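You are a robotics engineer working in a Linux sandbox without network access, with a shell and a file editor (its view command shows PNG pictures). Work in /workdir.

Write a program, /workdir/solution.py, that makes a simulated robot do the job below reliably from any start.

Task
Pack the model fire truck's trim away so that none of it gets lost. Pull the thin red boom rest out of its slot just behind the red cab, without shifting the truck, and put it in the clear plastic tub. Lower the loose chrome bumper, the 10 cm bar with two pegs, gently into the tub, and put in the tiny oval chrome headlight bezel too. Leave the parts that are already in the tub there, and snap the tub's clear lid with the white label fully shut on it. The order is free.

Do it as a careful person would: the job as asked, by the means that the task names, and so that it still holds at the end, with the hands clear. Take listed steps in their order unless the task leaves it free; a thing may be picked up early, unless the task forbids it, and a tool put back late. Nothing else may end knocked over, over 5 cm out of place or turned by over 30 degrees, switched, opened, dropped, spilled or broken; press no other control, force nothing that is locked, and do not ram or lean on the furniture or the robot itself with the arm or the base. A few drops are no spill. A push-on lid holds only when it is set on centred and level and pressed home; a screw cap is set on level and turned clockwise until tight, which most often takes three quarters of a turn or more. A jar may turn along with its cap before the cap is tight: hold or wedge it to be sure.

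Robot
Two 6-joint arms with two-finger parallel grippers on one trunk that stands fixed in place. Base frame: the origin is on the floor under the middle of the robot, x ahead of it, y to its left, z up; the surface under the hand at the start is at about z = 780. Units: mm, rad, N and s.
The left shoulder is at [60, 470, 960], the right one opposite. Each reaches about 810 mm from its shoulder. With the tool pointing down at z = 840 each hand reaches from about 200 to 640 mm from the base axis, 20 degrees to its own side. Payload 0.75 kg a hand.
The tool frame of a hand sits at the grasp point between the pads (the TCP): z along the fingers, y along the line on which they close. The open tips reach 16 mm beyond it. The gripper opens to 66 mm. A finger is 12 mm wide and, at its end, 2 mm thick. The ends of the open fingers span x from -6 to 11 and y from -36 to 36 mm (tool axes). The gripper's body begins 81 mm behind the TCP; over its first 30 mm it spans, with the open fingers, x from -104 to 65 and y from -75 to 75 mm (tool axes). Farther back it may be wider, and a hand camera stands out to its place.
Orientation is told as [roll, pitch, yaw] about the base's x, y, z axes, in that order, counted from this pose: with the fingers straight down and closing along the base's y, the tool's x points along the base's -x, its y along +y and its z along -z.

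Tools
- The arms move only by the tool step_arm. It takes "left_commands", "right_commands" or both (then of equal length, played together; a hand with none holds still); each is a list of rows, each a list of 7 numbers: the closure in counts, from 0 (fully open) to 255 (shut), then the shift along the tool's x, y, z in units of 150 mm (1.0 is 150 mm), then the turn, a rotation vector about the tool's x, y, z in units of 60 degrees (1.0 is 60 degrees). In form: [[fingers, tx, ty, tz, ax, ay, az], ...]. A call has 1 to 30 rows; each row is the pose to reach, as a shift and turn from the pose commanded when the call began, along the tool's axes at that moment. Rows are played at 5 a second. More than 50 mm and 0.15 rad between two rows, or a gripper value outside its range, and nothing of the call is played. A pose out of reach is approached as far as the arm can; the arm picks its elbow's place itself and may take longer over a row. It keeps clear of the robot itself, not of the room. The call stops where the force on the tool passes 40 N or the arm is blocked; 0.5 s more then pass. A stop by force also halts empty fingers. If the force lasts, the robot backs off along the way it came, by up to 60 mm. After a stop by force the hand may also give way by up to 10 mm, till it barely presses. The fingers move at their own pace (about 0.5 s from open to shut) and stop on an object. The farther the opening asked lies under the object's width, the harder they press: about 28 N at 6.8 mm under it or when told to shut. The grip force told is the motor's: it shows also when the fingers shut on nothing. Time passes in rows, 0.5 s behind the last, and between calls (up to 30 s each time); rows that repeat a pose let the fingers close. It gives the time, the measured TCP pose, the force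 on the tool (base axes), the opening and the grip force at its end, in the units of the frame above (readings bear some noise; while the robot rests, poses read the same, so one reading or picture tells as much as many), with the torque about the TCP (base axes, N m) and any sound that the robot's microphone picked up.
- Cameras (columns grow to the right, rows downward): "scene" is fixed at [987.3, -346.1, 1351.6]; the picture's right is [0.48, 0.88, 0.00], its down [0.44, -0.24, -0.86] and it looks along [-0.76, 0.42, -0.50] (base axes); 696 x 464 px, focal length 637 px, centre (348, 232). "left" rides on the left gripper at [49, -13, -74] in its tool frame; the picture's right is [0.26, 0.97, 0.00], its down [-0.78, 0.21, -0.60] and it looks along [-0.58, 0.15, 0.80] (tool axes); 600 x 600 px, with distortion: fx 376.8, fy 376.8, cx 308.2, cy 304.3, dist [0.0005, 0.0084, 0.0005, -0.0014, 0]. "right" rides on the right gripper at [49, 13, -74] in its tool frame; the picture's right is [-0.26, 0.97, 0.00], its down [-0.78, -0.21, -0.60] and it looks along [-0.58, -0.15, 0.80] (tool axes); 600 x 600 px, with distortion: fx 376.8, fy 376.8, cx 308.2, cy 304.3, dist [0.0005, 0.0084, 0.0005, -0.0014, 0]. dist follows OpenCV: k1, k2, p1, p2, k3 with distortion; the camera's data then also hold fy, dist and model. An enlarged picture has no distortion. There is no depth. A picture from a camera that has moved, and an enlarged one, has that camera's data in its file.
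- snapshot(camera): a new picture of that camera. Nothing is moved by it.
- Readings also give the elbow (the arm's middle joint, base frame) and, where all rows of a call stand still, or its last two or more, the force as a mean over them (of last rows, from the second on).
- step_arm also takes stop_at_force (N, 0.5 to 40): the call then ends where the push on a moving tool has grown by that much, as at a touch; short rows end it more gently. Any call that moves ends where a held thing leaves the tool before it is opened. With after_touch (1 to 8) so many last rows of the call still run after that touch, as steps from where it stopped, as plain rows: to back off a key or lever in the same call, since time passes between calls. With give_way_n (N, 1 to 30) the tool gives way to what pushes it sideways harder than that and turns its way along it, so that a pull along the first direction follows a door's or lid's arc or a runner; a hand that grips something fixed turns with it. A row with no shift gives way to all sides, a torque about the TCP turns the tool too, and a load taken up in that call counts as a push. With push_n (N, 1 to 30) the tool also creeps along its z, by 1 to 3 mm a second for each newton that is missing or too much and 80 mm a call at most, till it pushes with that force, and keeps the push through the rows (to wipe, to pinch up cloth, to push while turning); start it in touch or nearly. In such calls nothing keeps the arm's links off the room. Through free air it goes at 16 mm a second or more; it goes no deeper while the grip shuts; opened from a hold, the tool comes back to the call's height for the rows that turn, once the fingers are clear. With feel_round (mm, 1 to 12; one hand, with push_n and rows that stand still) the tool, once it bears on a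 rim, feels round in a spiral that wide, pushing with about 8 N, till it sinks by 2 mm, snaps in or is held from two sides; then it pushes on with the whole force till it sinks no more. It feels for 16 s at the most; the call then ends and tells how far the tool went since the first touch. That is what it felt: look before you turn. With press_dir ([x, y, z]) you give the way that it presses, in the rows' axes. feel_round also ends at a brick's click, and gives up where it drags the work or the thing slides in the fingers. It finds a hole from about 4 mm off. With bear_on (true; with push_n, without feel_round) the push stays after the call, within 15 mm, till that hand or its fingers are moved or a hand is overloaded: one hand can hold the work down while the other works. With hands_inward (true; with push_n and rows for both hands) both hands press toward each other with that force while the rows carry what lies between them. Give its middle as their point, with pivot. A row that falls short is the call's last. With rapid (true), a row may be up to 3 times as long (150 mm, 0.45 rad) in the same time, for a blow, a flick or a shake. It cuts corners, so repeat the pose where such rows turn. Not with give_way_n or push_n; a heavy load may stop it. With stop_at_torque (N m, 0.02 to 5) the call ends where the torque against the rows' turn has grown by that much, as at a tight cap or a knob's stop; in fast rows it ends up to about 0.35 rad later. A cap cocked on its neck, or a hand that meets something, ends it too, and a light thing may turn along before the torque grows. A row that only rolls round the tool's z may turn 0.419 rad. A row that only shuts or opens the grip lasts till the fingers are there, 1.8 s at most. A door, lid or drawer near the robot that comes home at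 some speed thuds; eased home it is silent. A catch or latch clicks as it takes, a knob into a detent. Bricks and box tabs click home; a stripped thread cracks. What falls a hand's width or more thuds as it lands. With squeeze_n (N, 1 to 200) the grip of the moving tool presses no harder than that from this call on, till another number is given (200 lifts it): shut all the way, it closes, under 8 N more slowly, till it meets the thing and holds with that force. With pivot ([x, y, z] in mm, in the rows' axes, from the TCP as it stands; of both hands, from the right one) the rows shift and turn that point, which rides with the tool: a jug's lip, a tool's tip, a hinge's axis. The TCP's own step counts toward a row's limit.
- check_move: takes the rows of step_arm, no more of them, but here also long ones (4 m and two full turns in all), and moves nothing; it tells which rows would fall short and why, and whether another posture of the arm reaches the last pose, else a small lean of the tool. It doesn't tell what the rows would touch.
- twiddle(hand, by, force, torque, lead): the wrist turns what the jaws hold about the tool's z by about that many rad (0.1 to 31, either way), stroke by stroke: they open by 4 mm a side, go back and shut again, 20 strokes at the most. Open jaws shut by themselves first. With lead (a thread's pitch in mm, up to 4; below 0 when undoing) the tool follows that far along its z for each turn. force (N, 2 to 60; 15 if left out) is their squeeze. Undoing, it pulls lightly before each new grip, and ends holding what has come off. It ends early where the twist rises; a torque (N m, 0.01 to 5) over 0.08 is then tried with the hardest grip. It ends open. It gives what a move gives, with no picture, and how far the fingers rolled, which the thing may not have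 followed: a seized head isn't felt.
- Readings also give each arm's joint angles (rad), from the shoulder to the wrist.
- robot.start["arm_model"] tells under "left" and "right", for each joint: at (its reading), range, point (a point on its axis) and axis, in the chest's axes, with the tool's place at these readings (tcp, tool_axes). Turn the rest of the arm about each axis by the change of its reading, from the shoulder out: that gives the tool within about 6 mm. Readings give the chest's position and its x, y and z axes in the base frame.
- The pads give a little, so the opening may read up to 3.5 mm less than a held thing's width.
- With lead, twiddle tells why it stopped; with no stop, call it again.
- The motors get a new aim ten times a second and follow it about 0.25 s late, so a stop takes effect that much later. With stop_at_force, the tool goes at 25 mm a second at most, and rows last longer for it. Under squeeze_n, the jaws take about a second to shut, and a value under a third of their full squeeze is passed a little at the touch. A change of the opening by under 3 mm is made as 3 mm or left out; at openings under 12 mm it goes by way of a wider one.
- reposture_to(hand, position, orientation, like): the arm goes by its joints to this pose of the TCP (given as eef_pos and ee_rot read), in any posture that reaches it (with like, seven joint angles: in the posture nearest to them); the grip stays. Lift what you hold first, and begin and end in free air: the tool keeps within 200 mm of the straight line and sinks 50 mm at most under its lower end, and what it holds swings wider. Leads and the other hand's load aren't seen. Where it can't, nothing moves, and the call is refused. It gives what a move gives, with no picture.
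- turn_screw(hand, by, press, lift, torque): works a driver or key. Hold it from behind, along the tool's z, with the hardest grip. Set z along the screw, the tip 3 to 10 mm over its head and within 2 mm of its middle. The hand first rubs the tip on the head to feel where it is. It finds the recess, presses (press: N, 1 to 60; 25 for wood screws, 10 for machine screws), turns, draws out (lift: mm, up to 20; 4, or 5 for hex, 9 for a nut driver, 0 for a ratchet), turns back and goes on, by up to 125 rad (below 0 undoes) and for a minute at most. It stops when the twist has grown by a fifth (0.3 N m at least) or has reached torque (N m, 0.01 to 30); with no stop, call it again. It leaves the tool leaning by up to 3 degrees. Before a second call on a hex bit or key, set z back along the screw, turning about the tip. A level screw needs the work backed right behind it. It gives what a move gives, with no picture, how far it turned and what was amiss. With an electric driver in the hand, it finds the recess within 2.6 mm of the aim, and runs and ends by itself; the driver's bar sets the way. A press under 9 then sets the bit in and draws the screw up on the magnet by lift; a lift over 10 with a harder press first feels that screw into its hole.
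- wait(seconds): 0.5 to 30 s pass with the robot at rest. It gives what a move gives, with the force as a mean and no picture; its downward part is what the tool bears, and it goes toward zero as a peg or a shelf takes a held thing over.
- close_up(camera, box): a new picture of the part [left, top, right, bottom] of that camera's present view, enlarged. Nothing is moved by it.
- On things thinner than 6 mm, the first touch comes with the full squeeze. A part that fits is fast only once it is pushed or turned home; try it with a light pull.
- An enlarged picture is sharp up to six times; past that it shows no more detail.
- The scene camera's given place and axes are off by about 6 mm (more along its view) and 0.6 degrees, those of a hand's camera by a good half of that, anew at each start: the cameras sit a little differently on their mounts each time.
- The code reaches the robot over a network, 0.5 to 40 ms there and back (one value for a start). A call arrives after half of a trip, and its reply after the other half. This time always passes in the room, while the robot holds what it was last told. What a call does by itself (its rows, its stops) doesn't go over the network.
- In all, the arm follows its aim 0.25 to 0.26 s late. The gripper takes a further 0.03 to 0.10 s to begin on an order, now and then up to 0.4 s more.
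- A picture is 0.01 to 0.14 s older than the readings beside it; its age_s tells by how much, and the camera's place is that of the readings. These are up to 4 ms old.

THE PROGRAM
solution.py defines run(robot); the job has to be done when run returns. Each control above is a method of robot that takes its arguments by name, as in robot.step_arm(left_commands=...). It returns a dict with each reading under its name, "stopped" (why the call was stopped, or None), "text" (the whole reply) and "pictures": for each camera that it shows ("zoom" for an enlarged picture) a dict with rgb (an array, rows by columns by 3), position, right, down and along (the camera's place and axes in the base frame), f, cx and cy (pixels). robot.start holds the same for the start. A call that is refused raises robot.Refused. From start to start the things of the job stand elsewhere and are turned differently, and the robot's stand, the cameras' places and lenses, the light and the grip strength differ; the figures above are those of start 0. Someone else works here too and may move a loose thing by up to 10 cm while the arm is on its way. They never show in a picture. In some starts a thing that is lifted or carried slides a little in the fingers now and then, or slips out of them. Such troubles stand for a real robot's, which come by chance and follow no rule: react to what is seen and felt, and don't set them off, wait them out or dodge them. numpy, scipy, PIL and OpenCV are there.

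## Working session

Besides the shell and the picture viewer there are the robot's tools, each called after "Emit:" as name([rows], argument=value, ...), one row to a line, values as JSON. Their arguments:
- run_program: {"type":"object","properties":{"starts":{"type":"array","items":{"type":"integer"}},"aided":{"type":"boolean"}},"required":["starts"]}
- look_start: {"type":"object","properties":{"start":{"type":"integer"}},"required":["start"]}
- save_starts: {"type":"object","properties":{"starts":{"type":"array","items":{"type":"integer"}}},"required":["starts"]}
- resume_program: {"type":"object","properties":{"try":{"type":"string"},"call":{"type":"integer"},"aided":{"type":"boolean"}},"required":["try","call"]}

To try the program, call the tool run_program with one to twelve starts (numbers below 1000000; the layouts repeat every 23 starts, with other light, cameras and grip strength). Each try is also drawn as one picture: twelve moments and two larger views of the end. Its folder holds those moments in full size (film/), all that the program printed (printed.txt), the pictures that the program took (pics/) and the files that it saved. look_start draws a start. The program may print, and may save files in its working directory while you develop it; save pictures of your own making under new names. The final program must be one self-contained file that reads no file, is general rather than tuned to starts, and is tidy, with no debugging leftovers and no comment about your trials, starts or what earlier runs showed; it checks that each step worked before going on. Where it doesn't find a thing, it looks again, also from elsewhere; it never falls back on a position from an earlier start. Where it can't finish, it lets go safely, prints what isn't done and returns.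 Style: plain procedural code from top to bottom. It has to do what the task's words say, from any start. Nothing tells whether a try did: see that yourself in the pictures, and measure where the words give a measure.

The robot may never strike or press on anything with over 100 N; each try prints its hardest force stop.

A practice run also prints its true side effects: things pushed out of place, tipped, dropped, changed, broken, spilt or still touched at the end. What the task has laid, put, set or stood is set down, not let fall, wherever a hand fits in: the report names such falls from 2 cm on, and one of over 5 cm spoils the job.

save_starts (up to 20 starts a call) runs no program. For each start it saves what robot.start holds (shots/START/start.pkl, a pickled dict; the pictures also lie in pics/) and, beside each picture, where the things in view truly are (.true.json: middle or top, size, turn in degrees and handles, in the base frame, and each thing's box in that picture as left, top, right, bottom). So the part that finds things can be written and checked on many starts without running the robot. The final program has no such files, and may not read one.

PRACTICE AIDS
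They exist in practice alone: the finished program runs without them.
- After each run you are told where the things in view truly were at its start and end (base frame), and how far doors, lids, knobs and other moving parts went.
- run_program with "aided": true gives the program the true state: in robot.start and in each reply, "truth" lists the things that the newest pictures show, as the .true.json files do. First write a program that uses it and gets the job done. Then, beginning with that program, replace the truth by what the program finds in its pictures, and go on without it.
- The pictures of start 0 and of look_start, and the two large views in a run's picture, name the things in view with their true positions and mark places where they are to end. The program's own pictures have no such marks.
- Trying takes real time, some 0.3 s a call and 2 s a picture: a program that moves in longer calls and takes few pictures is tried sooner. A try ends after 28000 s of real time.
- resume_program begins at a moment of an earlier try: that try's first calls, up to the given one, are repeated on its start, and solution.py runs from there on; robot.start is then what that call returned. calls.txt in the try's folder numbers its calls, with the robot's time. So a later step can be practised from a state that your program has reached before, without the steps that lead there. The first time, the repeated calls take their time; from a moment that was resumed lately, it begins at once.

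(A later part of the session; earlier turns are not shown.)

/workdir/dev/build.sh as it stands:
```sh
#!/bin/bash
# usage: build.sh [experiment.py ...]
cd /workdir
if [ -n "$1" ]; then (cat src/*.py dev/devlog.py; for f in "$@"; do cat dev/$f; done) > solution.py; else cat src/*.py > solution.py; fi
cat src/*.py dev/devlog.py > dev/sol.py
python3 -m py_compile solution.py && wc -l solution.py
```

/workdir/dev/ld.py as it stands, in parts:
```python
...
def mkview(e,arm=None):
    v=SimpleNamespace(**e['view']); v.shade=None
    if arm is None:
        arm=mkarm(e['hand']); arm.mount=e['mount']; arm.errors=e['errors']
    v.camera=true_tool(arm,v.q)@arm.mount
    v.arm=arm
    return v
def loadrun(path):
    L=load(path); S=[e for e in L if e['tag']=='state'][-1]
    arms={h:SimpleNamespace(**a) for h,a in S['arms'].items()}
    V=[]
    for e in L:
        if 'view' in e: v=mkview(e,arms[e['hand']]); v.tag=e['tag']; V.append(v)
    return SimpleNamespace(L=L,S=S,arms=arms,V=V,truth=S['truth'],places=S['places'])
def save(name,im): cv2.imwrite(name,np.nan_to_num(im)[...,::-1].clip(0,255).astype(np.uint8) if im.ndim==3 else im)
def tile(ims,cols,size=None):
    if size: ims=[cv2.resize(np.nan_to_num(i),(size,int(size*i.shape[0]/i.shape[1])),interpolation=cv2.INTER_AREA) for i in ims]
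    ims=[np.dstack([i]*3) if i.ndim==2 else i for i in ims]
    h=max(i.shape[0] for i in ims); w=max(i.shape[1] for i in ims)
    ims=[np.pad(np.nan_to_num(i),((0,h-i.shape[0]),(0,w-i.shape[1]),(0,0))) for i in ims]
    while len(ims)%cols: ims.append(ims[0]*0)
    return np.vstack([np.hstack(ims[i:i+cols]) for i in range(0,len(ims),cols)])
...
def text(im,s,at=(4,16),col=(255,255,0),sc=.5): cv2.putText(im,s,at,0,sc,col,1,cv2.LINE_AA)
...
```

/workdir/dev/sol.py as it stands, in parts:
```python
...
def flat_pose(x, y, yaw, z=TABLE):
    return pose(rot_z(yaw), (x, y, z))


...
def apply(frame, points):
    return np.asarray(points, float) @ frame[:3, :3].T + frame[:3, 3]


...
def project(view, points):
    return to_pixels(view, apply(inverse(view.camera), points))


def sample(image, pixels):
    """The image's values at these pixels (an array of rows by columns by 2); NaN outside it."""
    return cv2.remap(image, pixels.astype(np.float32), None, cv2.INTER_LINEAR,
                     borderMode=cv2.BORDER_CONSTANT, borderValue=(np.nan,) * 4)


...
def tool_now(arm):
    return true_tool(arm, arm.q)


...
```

```bash
cd /workdir; cat src/60_parts.py src/70_seek.py src/75_plan.py
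```

```text
# ---------------------------------------------------------------- the parts' looks
# A part is known by its shape from above, at the height of its upper face. Its frame lies on the
# table under the place where it is gripped, with x along its length.

def box(left, right, near, far):
    return np.array([(left, near), (right, near), (right, far), (left, far)], float)


def mirrored(half):
    """The polygon of which this is the half with x above 0."""
    return np.vstack([half, np.array(half)[::-1] * (-1, 1)]).astype(float)


def strangeness(plan, step, level=0.35):
    """From 0 to 1, how much each point of a plan picture differs from the surface round it; NaN where unseen."""
    red, green, blue = np.log(plan + 20).transpose(2, 0, 1)
    unseen = np.isnan(red)
    apart = np.zeros(unseen.shape, np.float32)
    if unseen.all():
        return apart + np.nan
    every = max(1, round(1.5 / step))
    for feature, weight in ((green, 0.8), (blue - red, 1.3), (red - green, 1.0)):
        feature = np.where(unseen, 0, feature - np.nanmedian(feature))
        coarse = cv2.medianBlur(np.clip(128 + 70 * feature[::every, ::every], 0, 255).astype(np.uint8), 31)
        ground = cv2.resize((coarse.astype(np.float32) - 128) / 70, feature.shape[::-1])
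        apart += (weight * (feature - ground)) ** 2
    return np.where(unseen, np.nan, apart ** 2 / (apart ** 2 + level ** 4))


def redness(plan, step=None):
    return np.clip((np.log((plan[..., 0] + 20) / (plan[..., 1] + 20)) - 0.5) / 0.3, 0, 1)


def chromeness(plan, step):
    blueness = np.clip((np.log((plan[..., 2] + 20) / (plan[..., 0] + 20)) - 0.2) / 0.2, 0, 1)
    return strangeness(plan, step) * (1 - redness(plan)) * (1 - blueness)


def look(shapes, face, cue, turn, step, sure, bulk=None):
    """Polygons at a height that show by a cue and look the same again after `turn` degrees.

    They are sought in cells of `step` mm, and a score over `sure` in an enlarged picture proves them.
    bulk is the room that the thing takes, where that is more than shows."""
    return SimpleNamespace(shapes=shapes, face=face, cue=cue, turn=turn * DEG, step=step, sure=sure,
                           bulk=bulk or shapes, radius=np.linalg.norm(np.vstack(shapes), axis=1).max())


HORN_TOP = 88.0
LOOKS = {
    "bumper": look([mirrored([(0, -7.3), (20, -6.6), (30, -5.5), (40, -2.8), (45, 1.5), (48, 5.5), (45, 7.3)]),
                    box(10.3, 13.3, 7, 29), box(-13.3, -10.3, 7, 29)], 7.5, chromeness, 360, 1.5, 0.36),
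    "bumper on its front": look([box(-47, 47, -5, 5)], 9.0, chromeness, 180, 1.5, 0.5,
                                [mirrored([(38, -17), (48, -5), (48, 5), (38, 17)])]),
    "bezel": look([outline((7.5, 3.75, 3.74, 0), 24)[0][:, :2]], 3.5, chromeness, 180, 1.0, 0.62),
    "boom rest": look([mirrored([(18, -8.8), (18, 6), (21, 9), (21, 18.2), (18, 18.2), (17, 8.8)])],
                      3.0, redness, 360, 1.5, 0.6),
    "boom rest in its slot": look([box(-26.5, 21, -1.5, 1.5)], HORN_TOP, redness, 360, 1.0, 0.65),
    "cab": look([box(-45, 45, -40, 40)], 95.0, redness, 180, 4.0, 0.5)}


def drawn(polygon, yaw, step, radius):
    """A square mask, 2 * radius + 1 cells wide, of this polygon turned by yaw."""
    fine = np.zeros((4 * (2 * radius + 1),) * 2, np.uint8)
    corners = 4 * (polygon @ rot_z(yaw)[:2, :2].T / step + radius) + 1.5
    cv2.fillPoly(fine, [np.round(corners * 16).astype(np.int32)], 255, shift=4)
    return cv2.resize(fine, None, fx=0.25, fy=0.25, interpolation=cv2.INTER_AREA).astype(np.float32) / 255


def matches(view, name, centre, half, yaws=None, step=None, count=1):
    """The places round `centre` where each piece of this thing stands out best, as (score, pose), best first."""
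    thing = LOOKS[name]
    step = step or thing.step
    yaws = np.arange(0, thing.turn, min(5.0 * step / thing.radius, 30 * DEG)) if yaws is None else yaws
    grid = plan_grid(flat_pose(*centre[:2], 0, centre[2] + thing.face), half, step)
    shown = np.nan_to_num(thing.cue(plan_picture(view, grid), step), nan=0.3).astype(np.float32)
    best, best_yaw = np.full(shown.shape, -1.0), np.zeros(shown.shape)
    for yaw in yaws:
        pieces = [drawn(shape, yaw, step, int((thing.radius + 6) / step)) for shape in thing.shapes]
        score = 1.0
        for piece in pieces:
            around = (1 - np.max(pieces, 0)) * (ndimage.distance_transform_edt(piece < 0.5) * step < 5)
            stencil = (piece / piece.sum() - around / around.sum()).astype(np.float32)
            contrast = cv2.filter2D(shown, -1, stencil, borderType=cv2.BORDER_REPLICATE)
            score = score * np.maximum(contrast, 0) ** (1 / len(pieces))
        best_yaw[score > best] = yaw
        best = np.maximum(best, score)
    found = []
    for _ in range(count):
        row, column = np.unravel_index(best.argmax(), best.shape)
        found.append((float(best[row, column]), flat_pose(*grid[row, column, :2], best_yaw[row, column], centre[2])))
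        best[np.linalg.norm(grid - grid[row, column], axis=-1) < thing.radius + 8] = -1
    return found


def match_closely(view, name, guess):
    """The score and the pose of a thing near this guess, to a fraction of a millimetre."""
    thing = LOOKS[name]
    half = (thing.radius + 16,) * 2
    yaws = yaw_of(guess) + np.linspace(-1, 1, 17) * min(8.0 / thing.radius, 40 * DEG)
    return matches(view, name, guess[:3, 3], half, yaws, max(0.25, thing.radius / 120))[0]


FLOOR_HALF = (100, 72)
FLOOR_CELLS = plan_grid(np.eye(4), FLOOR_HALF, 1.0)


def contents_of(tub, views):
    """Which cells of the tub's floor are taken. Glints differ from picture to picture, and so drop out."""
    grid = apply(shifted(tub, 4 * UP), FLOOR_CELLS)
    on_floor = depth_inside(TUB_FLOOR, FLOOR_CELLS) > 1.5
    layers = []
    for view in views:
        strange = strangeness(np.where(on_floor[..., None], plan_picture(view, grid), np.nan), 1.0, 0.15)
        layers.append(np.isnan(strange) | ndimage.binary_dilation(strange > 0.5, iterations=2))
    return ndimage.binary_opening(np.all(layers, 0) & on_floor, iterations=2)


# ---------------------------------------------------------------- looking for things

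SURVEYS = ((0.0, 370.0), (40 * DEG, 430.0), (-40 * DEG, 320.0))      # the hand's yaw and the x that it looks at
WORK_AREA = 490.0               # loose parts are sought this far round the tub


def arms_for(world, point):
    """Both arms, the one nearer to this point first."""
    return sorted(world.arms.values(), key=lambda arm: abs(point[1] - SHOULDER[arm.hand][1]))


def look_down(world, arm, target, distance, turn=0.0, slant=8 * DEG):
    """A picture of the target by this arm's camera, or by the other's if it is out of reach; or None."""
    for each in (arm, world.arms[OTHER[arm.hand]]):
        tool = viewpoint(each, target, distance, bearing(each, target) + turn, slant)
        if tool is not None and not each.load:
            return look_from(world, each, tool)
    return None


def refit_ring(world, view, name):
    """Notes where the tub or the lid now is, if this picture shows it near its last place. Tells whether it does.

    The lid may also lie on the tub or lean on it."""
    last = world.places[name]
    fit = FIT[name](view, last, LYING, 4.0)
    for height in (0.0,) if name == "tub" else (0.0, 48.0, 24.0):
        if fit.support.min() < 0.6 or fit.in_view < 0.4:
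            found = seek_ring(view, name, np.r_[last[:2, 3], TABLE + height], (170, 170), ANYHOW if height else LOOSE)
            fit = FIT[name](view, levelled(found.pose) if name == "tub" else found.pose, LYING, 4.0) if found else fit
    if fit.support.min() < 0.5 or fit.in_view < 0.4:
        return False
    if name == "tub":
        fit.pose = levelled(fit.pose if fit.pose[:3, 0] @ last[:3, 0] > 0 else fit.pose @ HALF_TURN, fit.pose[2, 3])
    world.places[name] = fit.pose
    return True


def find_ring(world, arm, name):
    """A picture that shows the tub or the lid from above, once its place is noted; or None."""
    for sweep in (None, *SURVEYS):
        if sweep:
            survey(world, *sweep)
        for _ in range(3 if name in world.places else 0):
            last = world.places[name]
            view = look_down(world, arm, last[:3, 3], 270)
            if not view or not refit_ring(world, view, name):
                break
            if np.linalg.norm(world.places[name][:2, 3] - last[:2, 3]) < 25:
                return view
    return None


def tub_off_from_afar(world):
    """How far from its noted place the fixed camera sees the tub; None if it doesn't, as with an arm in the way."""
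    place = world.places["tub"][:3, 3]
    view = from_afar(world.robot, place + 25 * UP, 140)
    fit = seek_ring(view, "tub", place)
    if not fit:
        return None
    eye, sight = view.camera[:3, 3], fit.pose[:3, 3] - view.camera[:3, 3]
    return eye + sight * (TABLE - eye[2]) / sight[2] - place


def inspect_tub(world):
    """Notes where the tub stands and which parts of its floor are taken. Tells whether it could."""
    for _ in range(3):
        arm = arms_for(world, world.places["tub"][:3, 3])[0]
        views = [find_ring(world, arm, "tub")]
        if not views[0]:
            return False
        tub = world.places["tub"]
        views += [look_down(world, arm, tub[:3, 3], 260, turn * DEG, 14 * DEG) for turn in (-80, 80)]
        if all(view and fit_tub(view, tub, FIXED, 2.0).support[0] > 0.5 for view in views):
            world.taken = contents_of(tub, views)
            off = tub_off_from_afar(world)
            world.afar_error = world.afar_error if off is None else off
            return True
    return False


def tub_in_place(world):
    """Whether the tub stands where it was last inspected, for all that the fixed camera can tell."""
    off = tub_off_from_afar(world)
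    if off is None:
        return True
    return np.linalg.norm(off) < 35 if world.afar_error is None else np.linalg.norm(off - world.afar_error) < 6


def lying_free(world, points):
    """Whether these points lie neither in the tub nor on the lid."""
    tub, lid = (apply(inverse(world.places[name]), points) for name in ("tub", "lid"))
    return (depth_inside(TUB_FLOOR, tub) < 0) & (depth_inside(TUB_RIM, lid) < 0)


def likely_places(world, views, name):
    """Where these pictures seem to show a part outside the tub, best first."""
    found, places = [], []
    for view in views:
        found += matches(view, name, np.r_[400, view.camera[1, 3], TABLE], (190, 260), count=8)
    for score, place in sorted(found, key=lambda match: -match[0]):
        if (score > 0.6 * LOOKS[name].sure and lying_free(world, place[:3, 3])
                and np.linalg.norm(place[:3, 3] - world.places["tub"][:3, 3]) < WORK_AREA
                and all(np.linalg.norm(place[:2, 3] - other[:2, 3]) > 20 for other in places)):
            places.append(place)
    return places[:3]


def confirm(world, view, name, centre, half, yaws=None):
    """The exact pose of a thing that this picture shows round `centre`, or None."""
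    for score, guess in matches(view, name, centre, half, yaws, count=3):
        thing = LOOKS[name]
        if score > 0.6 * thing.sure and lying_free(world, guess[:3, 3]):
            score, place = match_closely(close_up(view, guess[:3, 3] + thing.face * UP, thing.radius + 20), name, guess)
            if score > thing.sure:
                return place
    return None


# ---------------------------------------------------------------- where the hand fits

TUB_HEIGHT, TUB_FLARE, LOAD_HEIGHT = 51.0, 0.1, 27.0
TRUCK_BOX = np.array([(-56.0, -300.0, 0.0), (56.0, 300.0, 100.0)])     # about the boom rest's slot
HOVER = 66.0                    # height over the table at which a thing passes over the tub
LEANS = [(0.0, 0.0)] + [(lean * DEG, toward * DEG) for lean in (8, 16, 24, 32) for toward in range(0, 360, 45)]


def grip_of(width, opening, depth=0.0, offset=0.0, turn=0.0):
    """A part's width between the fingers, their opening before they shut, their tips' height and their place on it."""
    return SimpleNamespace(width=width, opening=opening, depth=depth, spot=flat_pose(0, offset, turn * DEG, 0))


# Each part is gripped across its middle; where there is no room for that, by its pegs, its ends or askew.
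GRIPS = {"bumper": (grip_of(14.6, 27.0, depth=2.0), grip_of(26.6, 38.0, offset=20.0, turn=90)),
         "bumper on its front": (grip_of(10.0, 36.0, depth=2.0),),
         "bezel": (grip_of(7.5, 19.0), grip_of(15.0, 26.0, turn=90),
                   grip_of(11.0, 22.0, turn=35), grip_of(11.0, 22.0, turn=-35)),
         "boom rest": (grip_of(17.7, 30.0), grip_of(36.0, 47.0, turn=90))}


def clearance(world, points):
    """How far these points stay from the tub and the truck."""
    local = apply(inverse(world.places["tub"]), points)
    beside = -depth_inside(TUB_RIM, local) + 7 * np.clip(1 - local[:, 2] / 40, 0, 1) - 1
    gap = np.maximum(beside, local[:, 2] - TUB_HEIGHT).min()
    local = apply(inverse(world.truck), points)
    return min(gap, np.maximum(TRUCK_BOX[0] - local, local - TRUCK_BOX[1]).max(1).min())


def strain(arm, tool):
    """How awkward a pose is for the arm, with room to rise from it; infinite beyond its reach."""
    if not (reachable(arm, tool) and reachable(arm, shifted(tool, 30 * UP))):
        return np.inf
    return max(np.linalg.norm(wrist_of(arm.hand, tool)) - 555, 0) / 15 + 0.2 * abs(joints_for(arm, tool)[5])


def fingertips_for(world, point, run_up):
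    """The arm and the tool pose that best bring shut fingertips to this point, from one that lies `run_up` off it."""
    options = []
    for arm, lean in product(arms_for(world, point), (0, 8, 16, 24, 32)):
        tool = tool_at(point, bearing(arm, point), lean * DEG, bearing(arm, point))
        options.append((max(strain(arm, tool), strain(arm, shifted(tool, run_up))) + 30 * tool[2, 2], arm, tool))
    return min(options, key=lambda option: option[0])[1:]


def hover_over(tool):
    """The pose above a grip from which the camera sees what is to be gripped."""
    return shifted(tool, 10 * tool[:3, 0] * (1, 1, 0) + (TABLE + HOVER - apply(tool, PADS)[2]) * UP)


def grasps(world, arm, name, place, grip):
    """This arm's ways to make a grip on a part that lies on the table, each with its cost, tool pose and way in."""
    hand, open_hand, spot = hand_points(grip.opening), hand_points(FULL_OPENING), place @ grip.spot
    for yaw, (lean, toward) in product((yaw_of(spot), yaw_of(spot) + np.pi), LEANS):
        tool = tool_at(spot[:3, 3], yaw, lean, yaw + toward)
        slope = abs(tool[2, 1])
        tool = shifted(tool, (max(grip.depth, slope * grip.width / 2) + 5 * abs(tool[2, 0])) * UP)
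        if slope * grip.width < 0.55 * LOOKS[name].face and reachable(arm, tool) and reachable(arm, hover_over(tool)):
            for straight, way in enumerate((outward_and_down(arm, tool), tool[:3, 2])):
                path = [apply(shifted(tool, -back * way), hand) for back in (0, 12, 24, RUN_UP)]
                gap = clearance(world, np.vstack(path + [apply(hover_over(tool), open_hand)]))
                cost = lean / (8 * DEG) + 12 * slope + 2 * straight + 0.3 * abs(joints_for(arm, tool)[5])
                if gap > -4:
                    yield SimpleNamespace(cost=cost + 1.5 * max(7 - gap, 0), arm=arm, grip=grip, tool=tool, way=way)


def hull_of(name):
    """Points round a part, in its own frame."""
    thing = LOOKS[name]
    rim = np.vstack([along_polygon(shape, 0.0, int(cv2.arcLength(shape.astype(np.float32), True) / 6) + 4)[0]
                     for shape in thing.bulk])
    return np.vstack([rim, rim + thing.face * UP])


def room_round(cells, room, points):
    """For each of these cells of the floor's map, the least room that is left at the points round it.

    A point's third number is the room that it has on top of the map's."""
    x, y, extra = np.unique(np.round(points).astype(int), axis=0).T
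    wide = np.pad(room.astype(np.float32), 100, mode="edge")
    spots = (cells[:, 1:] + 100) * wide.shape[1] + cells[:, :1] + 100 + (y * wide.shape[1] + x)
    return (wide.take(spots, mode="clip") + extra.astype(np.float32)).min(1)


def load_of(name, tool, place, width):
    """A held thing: where it came from, its pose in the tool frame, its width and the opening that frees it."""
    return SimpleNamespace(name=name, source=place, held=inverse(tool) @ place, width=width,
                           release=max(width + 7, 13.0))


def resting_place(world, arm, load):
    """The best tool pose to let go of a part on the tub's floor, as (cost, tool pose in the tub's frame), or None."""
    tub, name, held = world.places["tub"], load.name, load.held
    walls = depth_inside(TUB_FLOOR, FLOOR_CELLS)
    free = ndimage.distance_transform_edt(~world.taken) - ndimage.distance_transform_edt(world.taken)
    cells = np.argwhere(walls > 5)[:, ::-1]
    cells = cells[(cells % 3 == 0).all(1)]
    hull, hand = apply(held, hull_of(name)), hand_points(load.release)
    best = None
    for lean, toward in LEANS:
        tool = tool_at(np.zeros(3), 0.0, lean, toward)
        tool = shifted(tool, (1 - min(apply(tool, hull)[:, 2].min(), apply(tool, hand)[:, 2].min())) * UP)
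        part, fingers = apply(tool, hull), apply(tool, hand)
        effort = lean / (16 * DEG) + (part[:, 2].mean() - LOOKS[name].face / 2 - 1) / 1.5
        if (best and effort > best[0]) or apply(tool, BODY)[:, 2].min() < TUB_HEIGHT + 8:
            continue
        face = (tool @ held)[:3, 2]
        sides = [-np.sign(face[2])] if abs(face[2]) > 0.17 else [1, -1]
        toppled = [part + side * np.minimum(part[:, 2:], LOAD_HEIGHT) * face for side in sides]
        by_walls = np.vstack([part, fingers[fingers[:, 2] < TUB_HEIGHT + 4]]) * (1, 1, TUB_FLARE)
        by_parts = np.vstack([part, fingers[fingers[:, 2] < LOAD_HEIGHT], *toppled]) * (1, 1, 0)
        for yaw in np.arange(0, 360, 15) * DEG:
            turn = rot_z(yaw).T
            room = np.minimum(room_round(cells, walls, by_walls @ turn), room_round(cells, free, by_parts @ turn))
            costs = effort + 1.5 * np.maximum(8 - room, 0) + 2 / np.maximum(room, 8)
            for k in np.argsort(costs)[:60:3]:
                if best and costs[k] > best[0]:
                    break
                spot = flat_pose(*(cells[k] - FLOOR_HALF), yaw, 0) @ tool
                over = shifted(tub @ spot, HOVER * UP)
                cost = costs[k] + max(span_of(arm, joints_for(arm, over)) - 578, 0) / 5
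                if (not best or cost < best[0]) and reachable(arm, over) and reachable(arm, tub @ spot):
                    best = (cost, spot)
    return best
```

```bash
cd /workdir; cat src/85_lid.py src/90_main.py
```

```text
# ---------------------------------------------------------------- the lid
# Heights of the lid's underside over the table: perched on the rim, and pressed home.

LID_LOOSE, LID_HOME = 48.3, 44.3
LID_RIM, RIM_WIDTH = 61.5, 7.6
LID_EDGE = (94.0, 66.0, 52.0, 0.0)
CORNERS = np.array([(x, y, 0.0) for x in (-75, 75) for y in (-50, 50)])


def pinches():
    """The ways to pinch one of the rim's long sides, each as (cost, tool pose in the lid's frame)."""
    for side, along, lean, yaw in product((1, -1), (0, 18, -18, 36, -36), (0, 8, -8, 15, -15, 22, -22), (0.0, np.pi)):
        tip = np.array([along, side * LID_RIM, 2 + 5 * abs(np.sin(lean * DEG))])
        yield abs(along) / 18 + abs(lean) / 7, tool_at(tip, yaw, lean * DEG)


def seat_for(world, arm, held):
    """The lid's pose over the tub, turned the way that suits the arm better, and the strain of setting it there."""
    seats = [world.places["tub"] @ turn for turn in (np.eye(4), HALF_TURN)]
    strains = [strain(arm, shifted(seat, LID_LOOSE * UP) @ inverse(held)) for seat in seats]
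    return seats[np.argmin(strains)], min(strains)


def best_pinch(world):
    """The arm and the tool pose in the lid's frame that suit both lifting the lid and setting it on; or None."""
    lid, hand, options = world.places["lid"], hand_points(24.0), []
    for arm, (cost, pinch) in product(world.arms.values(), pinches()):
        tool = lid @ pinch
        cost += strain(arm, tool) + 2 * seat_for(world, arm, inverse(pinch))[1]
        cost += 3 * max(TABLE - apply(tool, hand)[:, 2].min(), 0)
        if np.isfinite(cost) and lid[2, 3] < TABLE + 8:
            way = outward_and_down(arm, tool)
            path = np.vstack([apply(shifted(tool, -back * way), hand) for back in (0, 17, RUN_UP)])
            cost += 3 * max(6 - clearance(world, path), 0)
        options.append((cost, arm, pinch))
    cost, arm, pinch = min(options, key=lambda option: option[0])
    return (arm, pinch) if cost < 40 else None


def grip_lid(world):
    """Pinches the lid by its rim, after a last look. Gives the arm that holds it, or None."""
    for _ in range(3):
        plan = best_pinch(world)
        if not plan:
            return None
        arm, pinch = plan
        planned = world.places["lid"]
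        tool = planned @ pinch
        view = look_from(world, arm, shifted(tool, (HOVER + 14) * UP + 10 * tool[:3, 0] * (1, 1, 0)))
        fit = fit_lid(view, planned, LYING, 4.0)
        if fit.support.min() < 0.5:
            return None
        lid = world.places["lid"] = fit.pose
        if np.linalg.norm(lid[:2, 3] - planned[:2, 3]) < 5:
            set_fingers(arm, 24.0)
            if arrive(arm, lid @ pinch, tries=2) and take(arm, "lid", lid, RIM_WIDTH):
                return arm
            let_go(arm, 24.0)
    return None


def watch_tub(world, arm):
    """Brings this hand's camera to see the tub at a slant from its own side, clear of the other hand's work."""
    target = world.places["tub"][:3, 3] + 30 * UP
    tool = viewpoint(arm, target, 310, -np.sign(SHOULDER[arm.hand][1]) * 80 * DEG, 45 * DEG)
    if tool is None:
        return False
    travel(arm, tool)
    if arm.opening < FULL_OPENING - 2:
        set_fingers(arm, FULL_OPENING)
    return True


def see_lid(view, guess):
    """The lid's pose near this guess, or None if the picture doesn't show it there."""
    fit = fit_lid(view, fit_lid(view, guess).pose, reach=3.0)
    return fit.pose if fit.support.min() > 0.4 else None


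def corners_off(seat, lid, height):
    """How far each of the lid's corners lies from where it would at this height over its seat."""
    return apply(inverse(seat) @ lid, CORNERS) - CORNERS - height * UP


def carry_lid(world, arm):
    """Lifts the lid and brings it over the tub. Tells whether it is then held there."""
    held = arm.load.held
    seat, effort = seat_for(world, arm, held)
    if not np.isfinite(effort):
        return False
    if (tool_now(arm) @ held)[2, 3] < TABLE + HOVER:
        lift_off_table(world, arm, outline(LID_EDGE)[0])
        now = tool_now(arm)
        if holding(arm):
            move(arm, shifted(now, (TABLE + HOVER + 6 - (now @ held)[2, 3]) * UP), step=12)
    if holding(arm):
        move(arm, shifted(seat, (HOVER + 6) * UP) @ inverse(held), step=20, rest=2)
    return holding(arm)


def set_lid_on(world, arm):
    """Lays the lid on the tub's rim, steered by the other hand's camera. Tells whether it did."""
    watcher = world.arms[OTHER[arm.hand]]
    for _ in range(6):
        if not (holding(arm) and carry_lid(world, arm) and watch_tub(world, watcher)):
            return False
        view = snapshot(watcher)
        lid = see_lid(view, tool_now(arm) @ arm.load.held)
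        if lid is not None:
            arm.load.held = inverse(tool_now(arm)) @ lid
        if not refit_ring(world, view, "tub"):
            if not find_ring(world, watcher, "tub"):
                return False
            park(watcher)
            continue
        seat = seat_for(world, arm, arm.load.held)[0]
        if lid is None or np.abs(corners_off(seat, lid, HOVER + 6)).max() > 12:
            watch_tub(world, watcher)
            continue
        arrive(arm, shifted(seat, (LID_LOOSE + 1.5) * UP) @ inverse(arm.load.held), tries=1)
        view = snapshot(watcher)
        lid = see_lid(view, tool_now(arm) @ arm.load.held) if holding(arm) else None
        if (lid is not None and np.abs(corners_off(seat, lid, LID_LOOSE)[:, :2]).max() < 2.2
                and fit_tub(view, seat, FIXED, 2.0).support.max() > 0.35):
            nudge(arm, -3.0 * UP, step=1.5)
            let_go(arm, arm.load.release)
            world.places["lid"] = lid
            return True
    return False


def lid_on_tub(world):
    """The heights of the lid's corners over their home, as a hand sees them; None unless it lies on the tub."""
    for watcher in arms_for(world, world.places["lid"][:3, 3])[::-1]:
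        make_way(world, watcher)
        lid = see_lid(snapshot(watcher), world.places["lid"]) if watch_tub(world, watcher) else None
        if lid is not None:
            world.places["lid"] = lid
            heights = apply(lid, CORNERS)[:, 2] - TABLE - LID_HOME
            return heights if -3 < heights.min() and heights.max() < 11 else None
    return None


def centre_lid(world):
    """Pushes a lid that is perched on the rim toward its low side, where it drops in."""
    lid = world.places["lid"]
    low = unit(lid[:3, 2] * (1, 1, 0))
    edge = apply(lid, outline(LID_EDGE)[0])
    run_up = 60 * UP - RUN_UP * low
    arm, tool = fingertips_for(world, edge[np.argmin(unit(edge - lid[:3, 3]) @ low)] - 6 * UP - 3 * low, run_up)
    make_way(world, arm)
    travel(arm, shifted(tool, run_up))
    set_fingers(arm, 0.0)
    arrive(arm, tool, low, tries=1)
    move(arm, shifted(tool, -12 * low), shifted(tool, 60 * UP - 12 * low), step=10)


def press_lid(world):
    """Presses on the lid's middle with shut fingers, harder and harder. Tells whether it was heard to snap."""
    arm, tool = fingertips_for(world, world.places["lid"][:3, 3] + 1.5 * UP, 30 * UP)
    snaps = arm.snaps
    make_way(world, arm)
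    travel(arm, shifted(tool, 50 * UP))
    set_fingers(arm, 0.0)
    if arrive(arm, shifted(tool, 2 * UP), within=2.0, tries=1):
        move(arm, shifted(tool, -2 * UP), step=2, free=False)
        touch = arm.q
        for force in range(4, 40, 3):
            if bear_down(arm, touch, force) or arm.snaps > snaps:
                break
        bear_down(arm, arm.q, 1.0)
    move(arm, shifted(tool_now(arm), 60 * UP), step=10)
    return arm.snaps > snaps


def snap_shut(world):
    """Centres the lid that lies on the tub and presses it home. Tells whether it snapped and then lies level."""
    for _ in range(3):
        heights = lid_on_tub(world)
        for _ in range(2):
            if heights is not None and np.ptp(heights) > 1.8:
                centre_lid(world)
                heights = lid_on_tub(world)
        if heights is None or heights.max() > 5.5:
            return False
        if press_lid(world):
            heights = lid_on_tub(world)
            return heights is not None and heights.max() < 3.5
    return False


def shut_tub(world):
    """Sets the lid on and presses it home. Tells whether it is seen to be shut."""
    for _ in range(6):
        if not find_ring(world, arms_for(world, world.places["lid"][:3, 3])[0], "lid"):
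            return False
        arm = grip_lid(world)
        if arm:
            held = arm.load.held
            set_on = set_lid_on(world, arm)
            put_back(world, arm)
            if not set_on:
                world.places["lid"] = levelled(tool_now(arm) @ held)
            elif snap_shut(world):
                return True
    return False


# ---------------------------------------------------------------- the job

def get_bearings(world):
    """Finds the tub, the lid and the truck, and learns the arms' errors. Tells whether the work can begin."""
    for sweep in SURVEYS:
        survey(world, *sweep)
        if len(world.places) == 2:
            if not calibrate(world):
                return False
            world.first_views = [renewed(view) for view in world.views]
            return find_truck(world) and inspect_tub(world)
    return False


def do_job(world, undone):
    """Packs the parts and shuts the tub, striking each step off the list when it is seen to be done.

    The lid goes on even if a part is missing, so that the others stay safe."""
    if not get_bearings(world):
        return
    for name in ("bumper", "boom rest", "bezel"):
        if pack(world, name):
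            undone.remove(name)
    if shut_tub(world):
        undone.remove("lid")


def run(robot):
    world = SimpleNamespace(robot=robot, arms={hand: new_arm(robot, hand) for hand in SHOULDER}, places={},
                            sightings=[], views=[], first_views=[], last_seen=None, truck=None, taken=None,
                            afar_error=None)
    undone = ["bumper", "boom rest", "bezel", "lid"]
    try:
        do_job(world, undone)
    except (robot.Refused, ValueError, cv2.error) as trouble:
        print("Stopped:", trouble)
    for arm in world.arms.values():
        put_back(world, arm)
        park(arm)
    print("Not done: " + ", ".join(undone) if undone else "The trim is in the tub and the lid is shut.")
```

```bash
cd /workdir; dev/build.sh; cp solution_035.py solution.py; cd dev; cat inhand.py; cat > t47.py <<'EOF'
from ld import *
import sol,sys
ims=[]
for run in sys.argv[1:]:
    R=loadrun(run)
    for e in R.L:
        if e['tag']=='inhand' and e['name']=='bumper':
            v=mkview(e); arm=v.arm; arm.q=v.q
            side=np.sign(e['held'][0,0])
            along,across=np.meshgrid(np.arange(-24,60,0.25),np.arange(-12,12,0.25))
            pts=np.stack([side*along,across,np.full(along.shape,7.5)],-1)
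            c=sample(v.rgb.astype(np.float32),project(v,apply(tool_now(arm)@e['held'],pts)))
            w=np.log((c[...,0]+20)/(c[...,2]+20))
            im=np.hstack([np.nan_to_num(c),np.dstack([np.nan_to_num(w)*250+60]*3)]).clip(0,255).astype(np.uint8).copy()
            text(im,run[-4:]); ims.append(im)
save('m1.png',tile(ims,2))
print(len(ims))
EOF
python3 t47.py 037_start101{2,3,4,5,6,7} 036_start1003 036_start1011
```

```text
1763 solution.py


_arrive2=arrive
def arrive(arm,goal,way=None,**k):
    r=_arrive2(arm,goal,way,**k)
    if arm.load and arm.load.name!='lid': peek(arm,'floor')
    return r
def peek(arm,where):
    old=TAG[0]; TAG[0]='inhand'; v=snapshot(arm); TAG[0]=old
    LOG[-1].update(where=where,held=arm.load.held.copy(),name=arm.load.name,truth=dict(TRUTH))
_move2=move
def move(arm,*goals,**k):
    if len(goals)==5 and arm.load:
        peek(arm,'lifted'); _move2(arm,*goals[:4],**k)
        if holding(arm): peek(arm,'over')
        return _move2(arm,goals[4],**k)
    return _move2(arm,*goals,**k)
18
```

View /workdir/dev/m1.png

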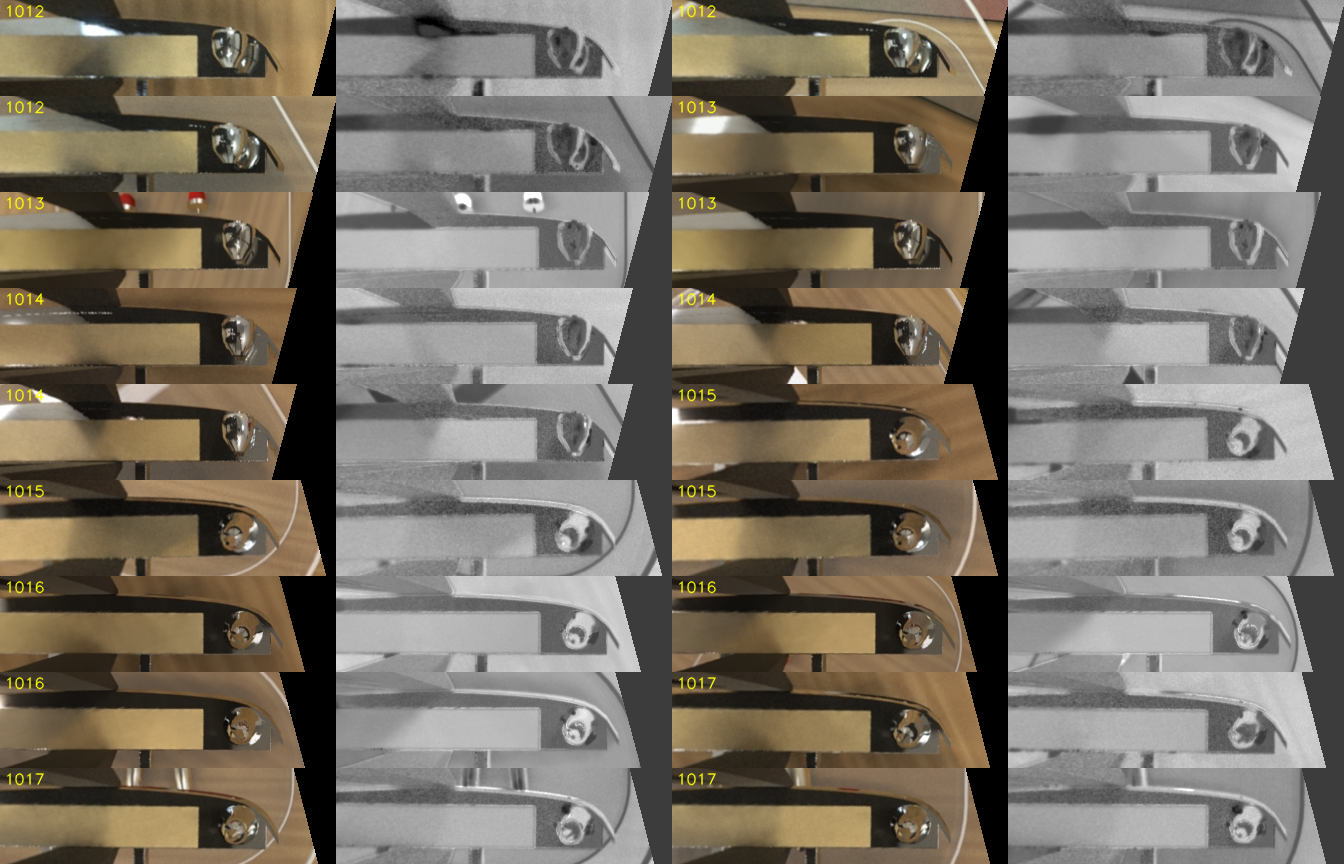

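```bash
cd /workdir/dev; cat > t48.py <<'EOF'
from ld import *
import sol,sys
E=[]
for run in sys.argv[1:]:
    R=loadrun(run)
    for e in R.L:
        if e['tag']=='inhand' and e['name']=='bumper': E.append((run,e))
for a in (1,2,100):
  print('a',a)
  for run,e in E:
    v=mkview(e); arm=v.arm; arm.q=v.q
    side=np.sign(e['held'][0,0]); o=[]
    for s in (0,-18,-8,5,15):
        along,across=np.meshgrid(np.arange(-24,52,0.5),np.linspace(0,5,5))
        pts=np.stack([side*along,across,np.full(along.shape,7.5)],-1)
        c=sample(v.rgb.astype(np.float32),project(v,apply(tool_now(arm)@e['held']@flat_pose(s*side,0,0,0),pts)))
        w=np.median(np.log(c[...,0]+20)-np.log(c[...,2]+20)/a,0)
        runs=np.lib.stride_tricks.sliding_window_view(w,60)
        con=np.nan_to_num(runs[:,:54].min(1)-runs[:,56:].max(1))
        k=con.argmax(); rest=con.copy(); rest[max(k-6,0):k+7]=-9
        o.append('%5.1f %.2f/%5.2f'%(along[0,k+55]+s,con.max(),rest.max()))
    print(run[-4:],' | '.join(o))
EOF
python3 t48.py 037_start101{2,3,4,5,6,7}
```

```text
a 1
1012  25.5 0.12/-0.02 |  25.5 0.12/ 0.06 |  25.5 0.12/ 0.06 |  25.5 0.12/ 0.00 |  25.5 0.12/ 0.00
1012  25.5 0.18/-0.01 |  25.5 0.18/-0.01 |  25.5 0.18/-0.01 |  25.5 0.18/ 0.00 |  25.5 0.18/ 0.00
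1012  26.0 0.20/-0.00 |  26.0 0.20/-0.01 |  26.0 0.20/-0.00 |  26.0 0.20/ 0.00 |  26.0 0.20/ 0.00
1013  27.0 0.17/ 0.00 |  27.0 0.17/-0.01 |  27.0 0.17/-0.01 |  27.0 0.17/ 0.00 |  27.0 0.17/ 0.00
1013  26.5 0.31/ 0.01 |  26.5 0.31/ 0.01 |  26.5 0.31/ 0.01 |  26.5 0.31/ 0.00 |  26.5 0.31/ 0.00
1013  26.5 0.25/ 0.01 |  26.5 0.25/ 0.01 |  26.5 0.25/ 0.01 |  26.5 0.25/ 0.00 |  26.5 0.25/ 0.00
1014  26.0 0.24/ 0.00 |  26.0 0.24/-0.01 |  26.0 0.24/-0.01 |  26.0 0.24/ 0.00 |  26.0 0.24/ 0.00
1014  27.0 0.19/ 0.00 |  27.0 0.19/-0.05 |  27.0 0.19/-0.01 |  27.0 0.19/ 0.00 |  27.0 0.19/ 0.00
1014  26.5 0.19/ 0.00 |  26.5 0.19/-0.03 |  26.5 0.19/-0.03 |  26.5 0.19/ 0.00 |  26.5 0.19/ 0.00
1015  26.0 0.19/ 0.00 |  26.0 0.19/-0.04 |  26.0 0.19/ 0.00 |  26.0 0.19/ 0.00 |  26.0 0.19/ 0.00
1015  26.0 0.18/ 0.02 |  26.0 0.18/ 0.01 |  26.0 0.18/ 0.02 |  26.0 0.18/ 0.02 |  26.0 0.18/ 0.02
1015  26.0 0.24/ 0.00 |  26.0 0.24/ 0.00 |  26.0 0.24/ 0.00 |  26.0 0.24/ 0.00 |  26.0 0.24/ 0.00
1016  27.0 0.30/ 0.01 |  27.0 0.30/ 0.01 |  27.0 0.30/ 0.01 |  27.0 0.30/ 0.01 |  27.0 0.30/ 0.01
1016  27.0 0.31/ 0.02 |  27.0 0.31/ 0.02 |  27.0 0.31/ 0.02 |  27.0 0.31/ 0.02 |  27.0 0.31/ 0.02
1016  27.0 0.29/ 0.01 |  27.0 0.29/ 0.01 |  27.0 0.29/ 0.01 |  27.0 0.29/ 0.01 |  27.0 0.29/ 0.01
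1017  26.0 0.30/-0.01 |  26.0 0.30/-0.02 |  26.0 0.30/-0.01 |  26.0 0.30/ 0.00 |  26.0 0.30/ 0.00
1017  26.0 0.24/-0.00 |  26.0 0.24/-0.06 |  26.0 0.24/-0.00 |  26.0 0.24/ 0.00 |  26.0 0.24/ 0.00
1017  26.0 0.25/-0.03 |  26.0 0.25/-0.07 |  26.0 0.25/-0.03 |  26.0 0.25/ 0.00 |  26.0 0.25/ 0.00
a 2
1012  25.5 0.28/-0.19 |  25.5 0.28/ 0.08 |  25.5 0.28/ 0.08 |  25.5 0.28/ 0.00 |  25.5 0.28/ 0.00
1012  26.0 0.61/-0.04 |  26.0 0.61/-0.01 |  26.0 0.61/-0.01 |  26.0 0.61/ 0.00 |  26.0 0.61/ 0.00
1012  26.0 0.63/-0.03 |  26.0 0.63/ 0.00 |  26.0 0.63/ 0.00 |  26.0 0.63/ 0.00 |  26.0 0.63/ 0.00
1013  26.5 0.47/ 0.00 |  26.5 0.47/ 0.03 |  26.5 0.47/ 0.03 |  26.5 0.47/ 0.00 |  26.5 0.47/ 0.00
1013  26.5 0.63/ 0.00 |  26.5 0.63/ 0.01 |  26.5 0.63/ 0.01 |  26.5 0.63/ 0.00 |  26.5 0.63/ 0.00
1013  26.5 0.52/ 0.00 |  26.5 0.52/ 0.02 |  26.5 0.52/ 0.02 |  26.5 0.52/ 0.00 |  26.5 0.52/ 0.00
1014  26.5 0.64/ 0.00 |  26.5 0.64/-0.01 |  26.5 0.64/-0.01 |  26.5 0.64/ 0.00 |  26.5 0.64/ 0.00
1014  26.0 0.59/ 0.03 |  26.0 0.59/ 0.05 |  26.0 0.59/ 0.05 |  26.0 0.59/ 0.03 |  26.0 0.59/ 0.03
1014  26.5 0.58/ 0.05 |  26.5 0.58/ 0.07 |  26.5 0.58/ 0.07 |  26.5 0.58/ 0.05 |  26.5 0.58/ 0.05
1015  26.0 0.50/-0.13 |  26.0 0.50/ 0.01 |  26.0 0.50/ 0.01 |  26.0 0.50/ 0.00 |  26.0 0.50/ 0.00
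1015  26.0 0.58/ 0.01 |  26.0 0.58/ 0.03 |  26.0 0.58/ 0.03 |  26.0 0.58/ 0.01 |  26.0 0.58/ 0.00
1015  26.0 0.69/ 0.01 |  26.0 0.69/ 0.03 |  26.0 0.69/ 0.03 |  26.0 0.69/ 0.01 |  26.0 0.69/ 0.00
1016  27.0 0.68/ 0.00 |  27.0 0.68/-0.03 |  27.0 0.68/-0.03 |  27.0 0.68/ 0.00 |  27.0 0.68/ 0.00
1016  27.5 0.61/ 0.00 |  27.5 0.61/-0.22 |  27.5 0.61/-0.22 |  27.5 0.61/ 0.00 |  27.5 0.61/ 0.00
1016  27.5 0.63/ 0.00 |  27.5 0.63/-0.20 |  27.5 0.63/-0.20 |  27.5 0.63/ 0.00 |  27.5 0.63/ 0.00
1017  26.0 0.67/-0.15 |  26.0 0.67/-0.07 |  26.0 0.67/-0.07 |  26.0 0.67/ 0.00 |  26.0 0.67/ 0.00
1017  26.0 0.65/-0.00 |  26.0 0.65/-0.00 |  26.0 0.65/-0.00 |  26.0 0.65/ 0.00 |  26.0 0.65/ 0.00
1017  26.0 0.64/-0.05 |  26.0 0.64/-0.03 |  26.0 0.64/-0.03 |  26.0 0.64/ 0.00 |  26.0 0.64/ 0.00
a 100
1012  26.0 0.44/-0.33 |  26.0 0.44/ 0.12 |  26.0 0.44/ 0.12 |  26.0 0.44/ 0.00 |  26.0 0.44/ 0.00
1012  26.0 1.02/-0.04 |  26.0 1.02/-0.02 |  26.0 1.02/-0.02 |  26.0 1.02/ 0.00 |  26.0 1.02/ 0.00
1012  26.0 1.04/-0.03 |  26.0 1.04/-0.01 |  26.0 1.04/-0.01 |  26.0 1.04/ 0.00 |  26.0 1.04/ 0.00
1013  26.5 0.76/ 0.00 |  26.5 0.76/ 0.05 |  26.5 0.76/ 0.05 |  26.5 0.76/ 0.00 |  26.5 0.76/ 0.00
1013  26.5 0.87/ 0.00 |  26.5 0.87/ 0.03 |  26.5 0.87/ 0.03 |  26.5 0.87/ 0.00 |  26.5 0.87/ 0.00
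1013  26.5 0.74/ 0.00 |  26.5 0.74/ 0.03 |  26.5 0.74/ 0.03 |  26.5 0.74/ 0.00 |  26.5 0.74/ 0.00
1014  26.5 1.02/ 0.00 |  26.5 1.02/-0.00 |  26.5 1.02/-0.00 |  26.5 1.02/ 0.00 |  26.5 1.02/ 0.00
1014  26.0 0.97/ 0.04 |  26.0 0.97/ 0.12 |  26.0 0.97/ 0.12 |  26.0 0.97/ 0.04 |  26.0 0.97/ 0.04
1014  26.5 0.95/ 0.08 |  26.5 0.95/ 0.15 |  26.5 0.95/ 0.15 |  26.5 0.95/ 0.08 |  26.5 0.95/ 0.08
1015  26.0 0.81/-0.18 |  26.0 0.81/ 0.06 |  26.0 0.81/ 0.03 |  26.0 0.81/ 0.00 |  26.0 0.81/ 0.00
1015  25.5 0.93/ 0.01 |  25.5 0.93/ 0.06 |  25.5 0.93/ 0.06 |  25.5 0.93/ 0.01 |  25.5 0.93/ 0.00
1015  26.0 1.12/ 0.01 |  26.0 1.12/ 0.05 |  26.0 1.12/ 0.05 |  26.0 1.12/ 0.01 |  26.0 1.12/ 0.00
1016  27.0 0.99/ 0.00 |  27.0 0.99/-0.02 |  27.0 0.99/-0.02 |  27.0 0.99/ 0.00 |  27.0 0.99/ 0.00
1016  27.5 0.89/ 0.00 |  27.5 0.89/-0.23 |  27.5 0.89/-0.23 |  27.5 0.89/ 0.00 |  27.5 0.89/ 0.00
1016  27.5 0.95/ 0.00 |  27.5 0.95/-0.17 |  27.5 0.95/-0.17 |  27.5 0.95/ 0.00 |  27.5 0.95/ 0.00
1017  26.0 1.01/-0.27 |  26.0 1.01/ 0.02 |  26.0 1.01/-0.09 |  26.0 1.01/ 0.00 |  26.0 1.01/ 0.00
1017  25.5 1.06/ 0.03 |  25.5 1.06/ 0.03 |  25.5 1.06/ 0.03 |  25.5 1.06/ 0.03 |  25.5 1.06/ 0.03
1017  26.0 1.06/-0.12 |  26.0 1.06/-0.03 |  26.0 1.06/-0.04 |  26.0 1.06/ 0.00 |  26.0 1.06/ 0.00
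```

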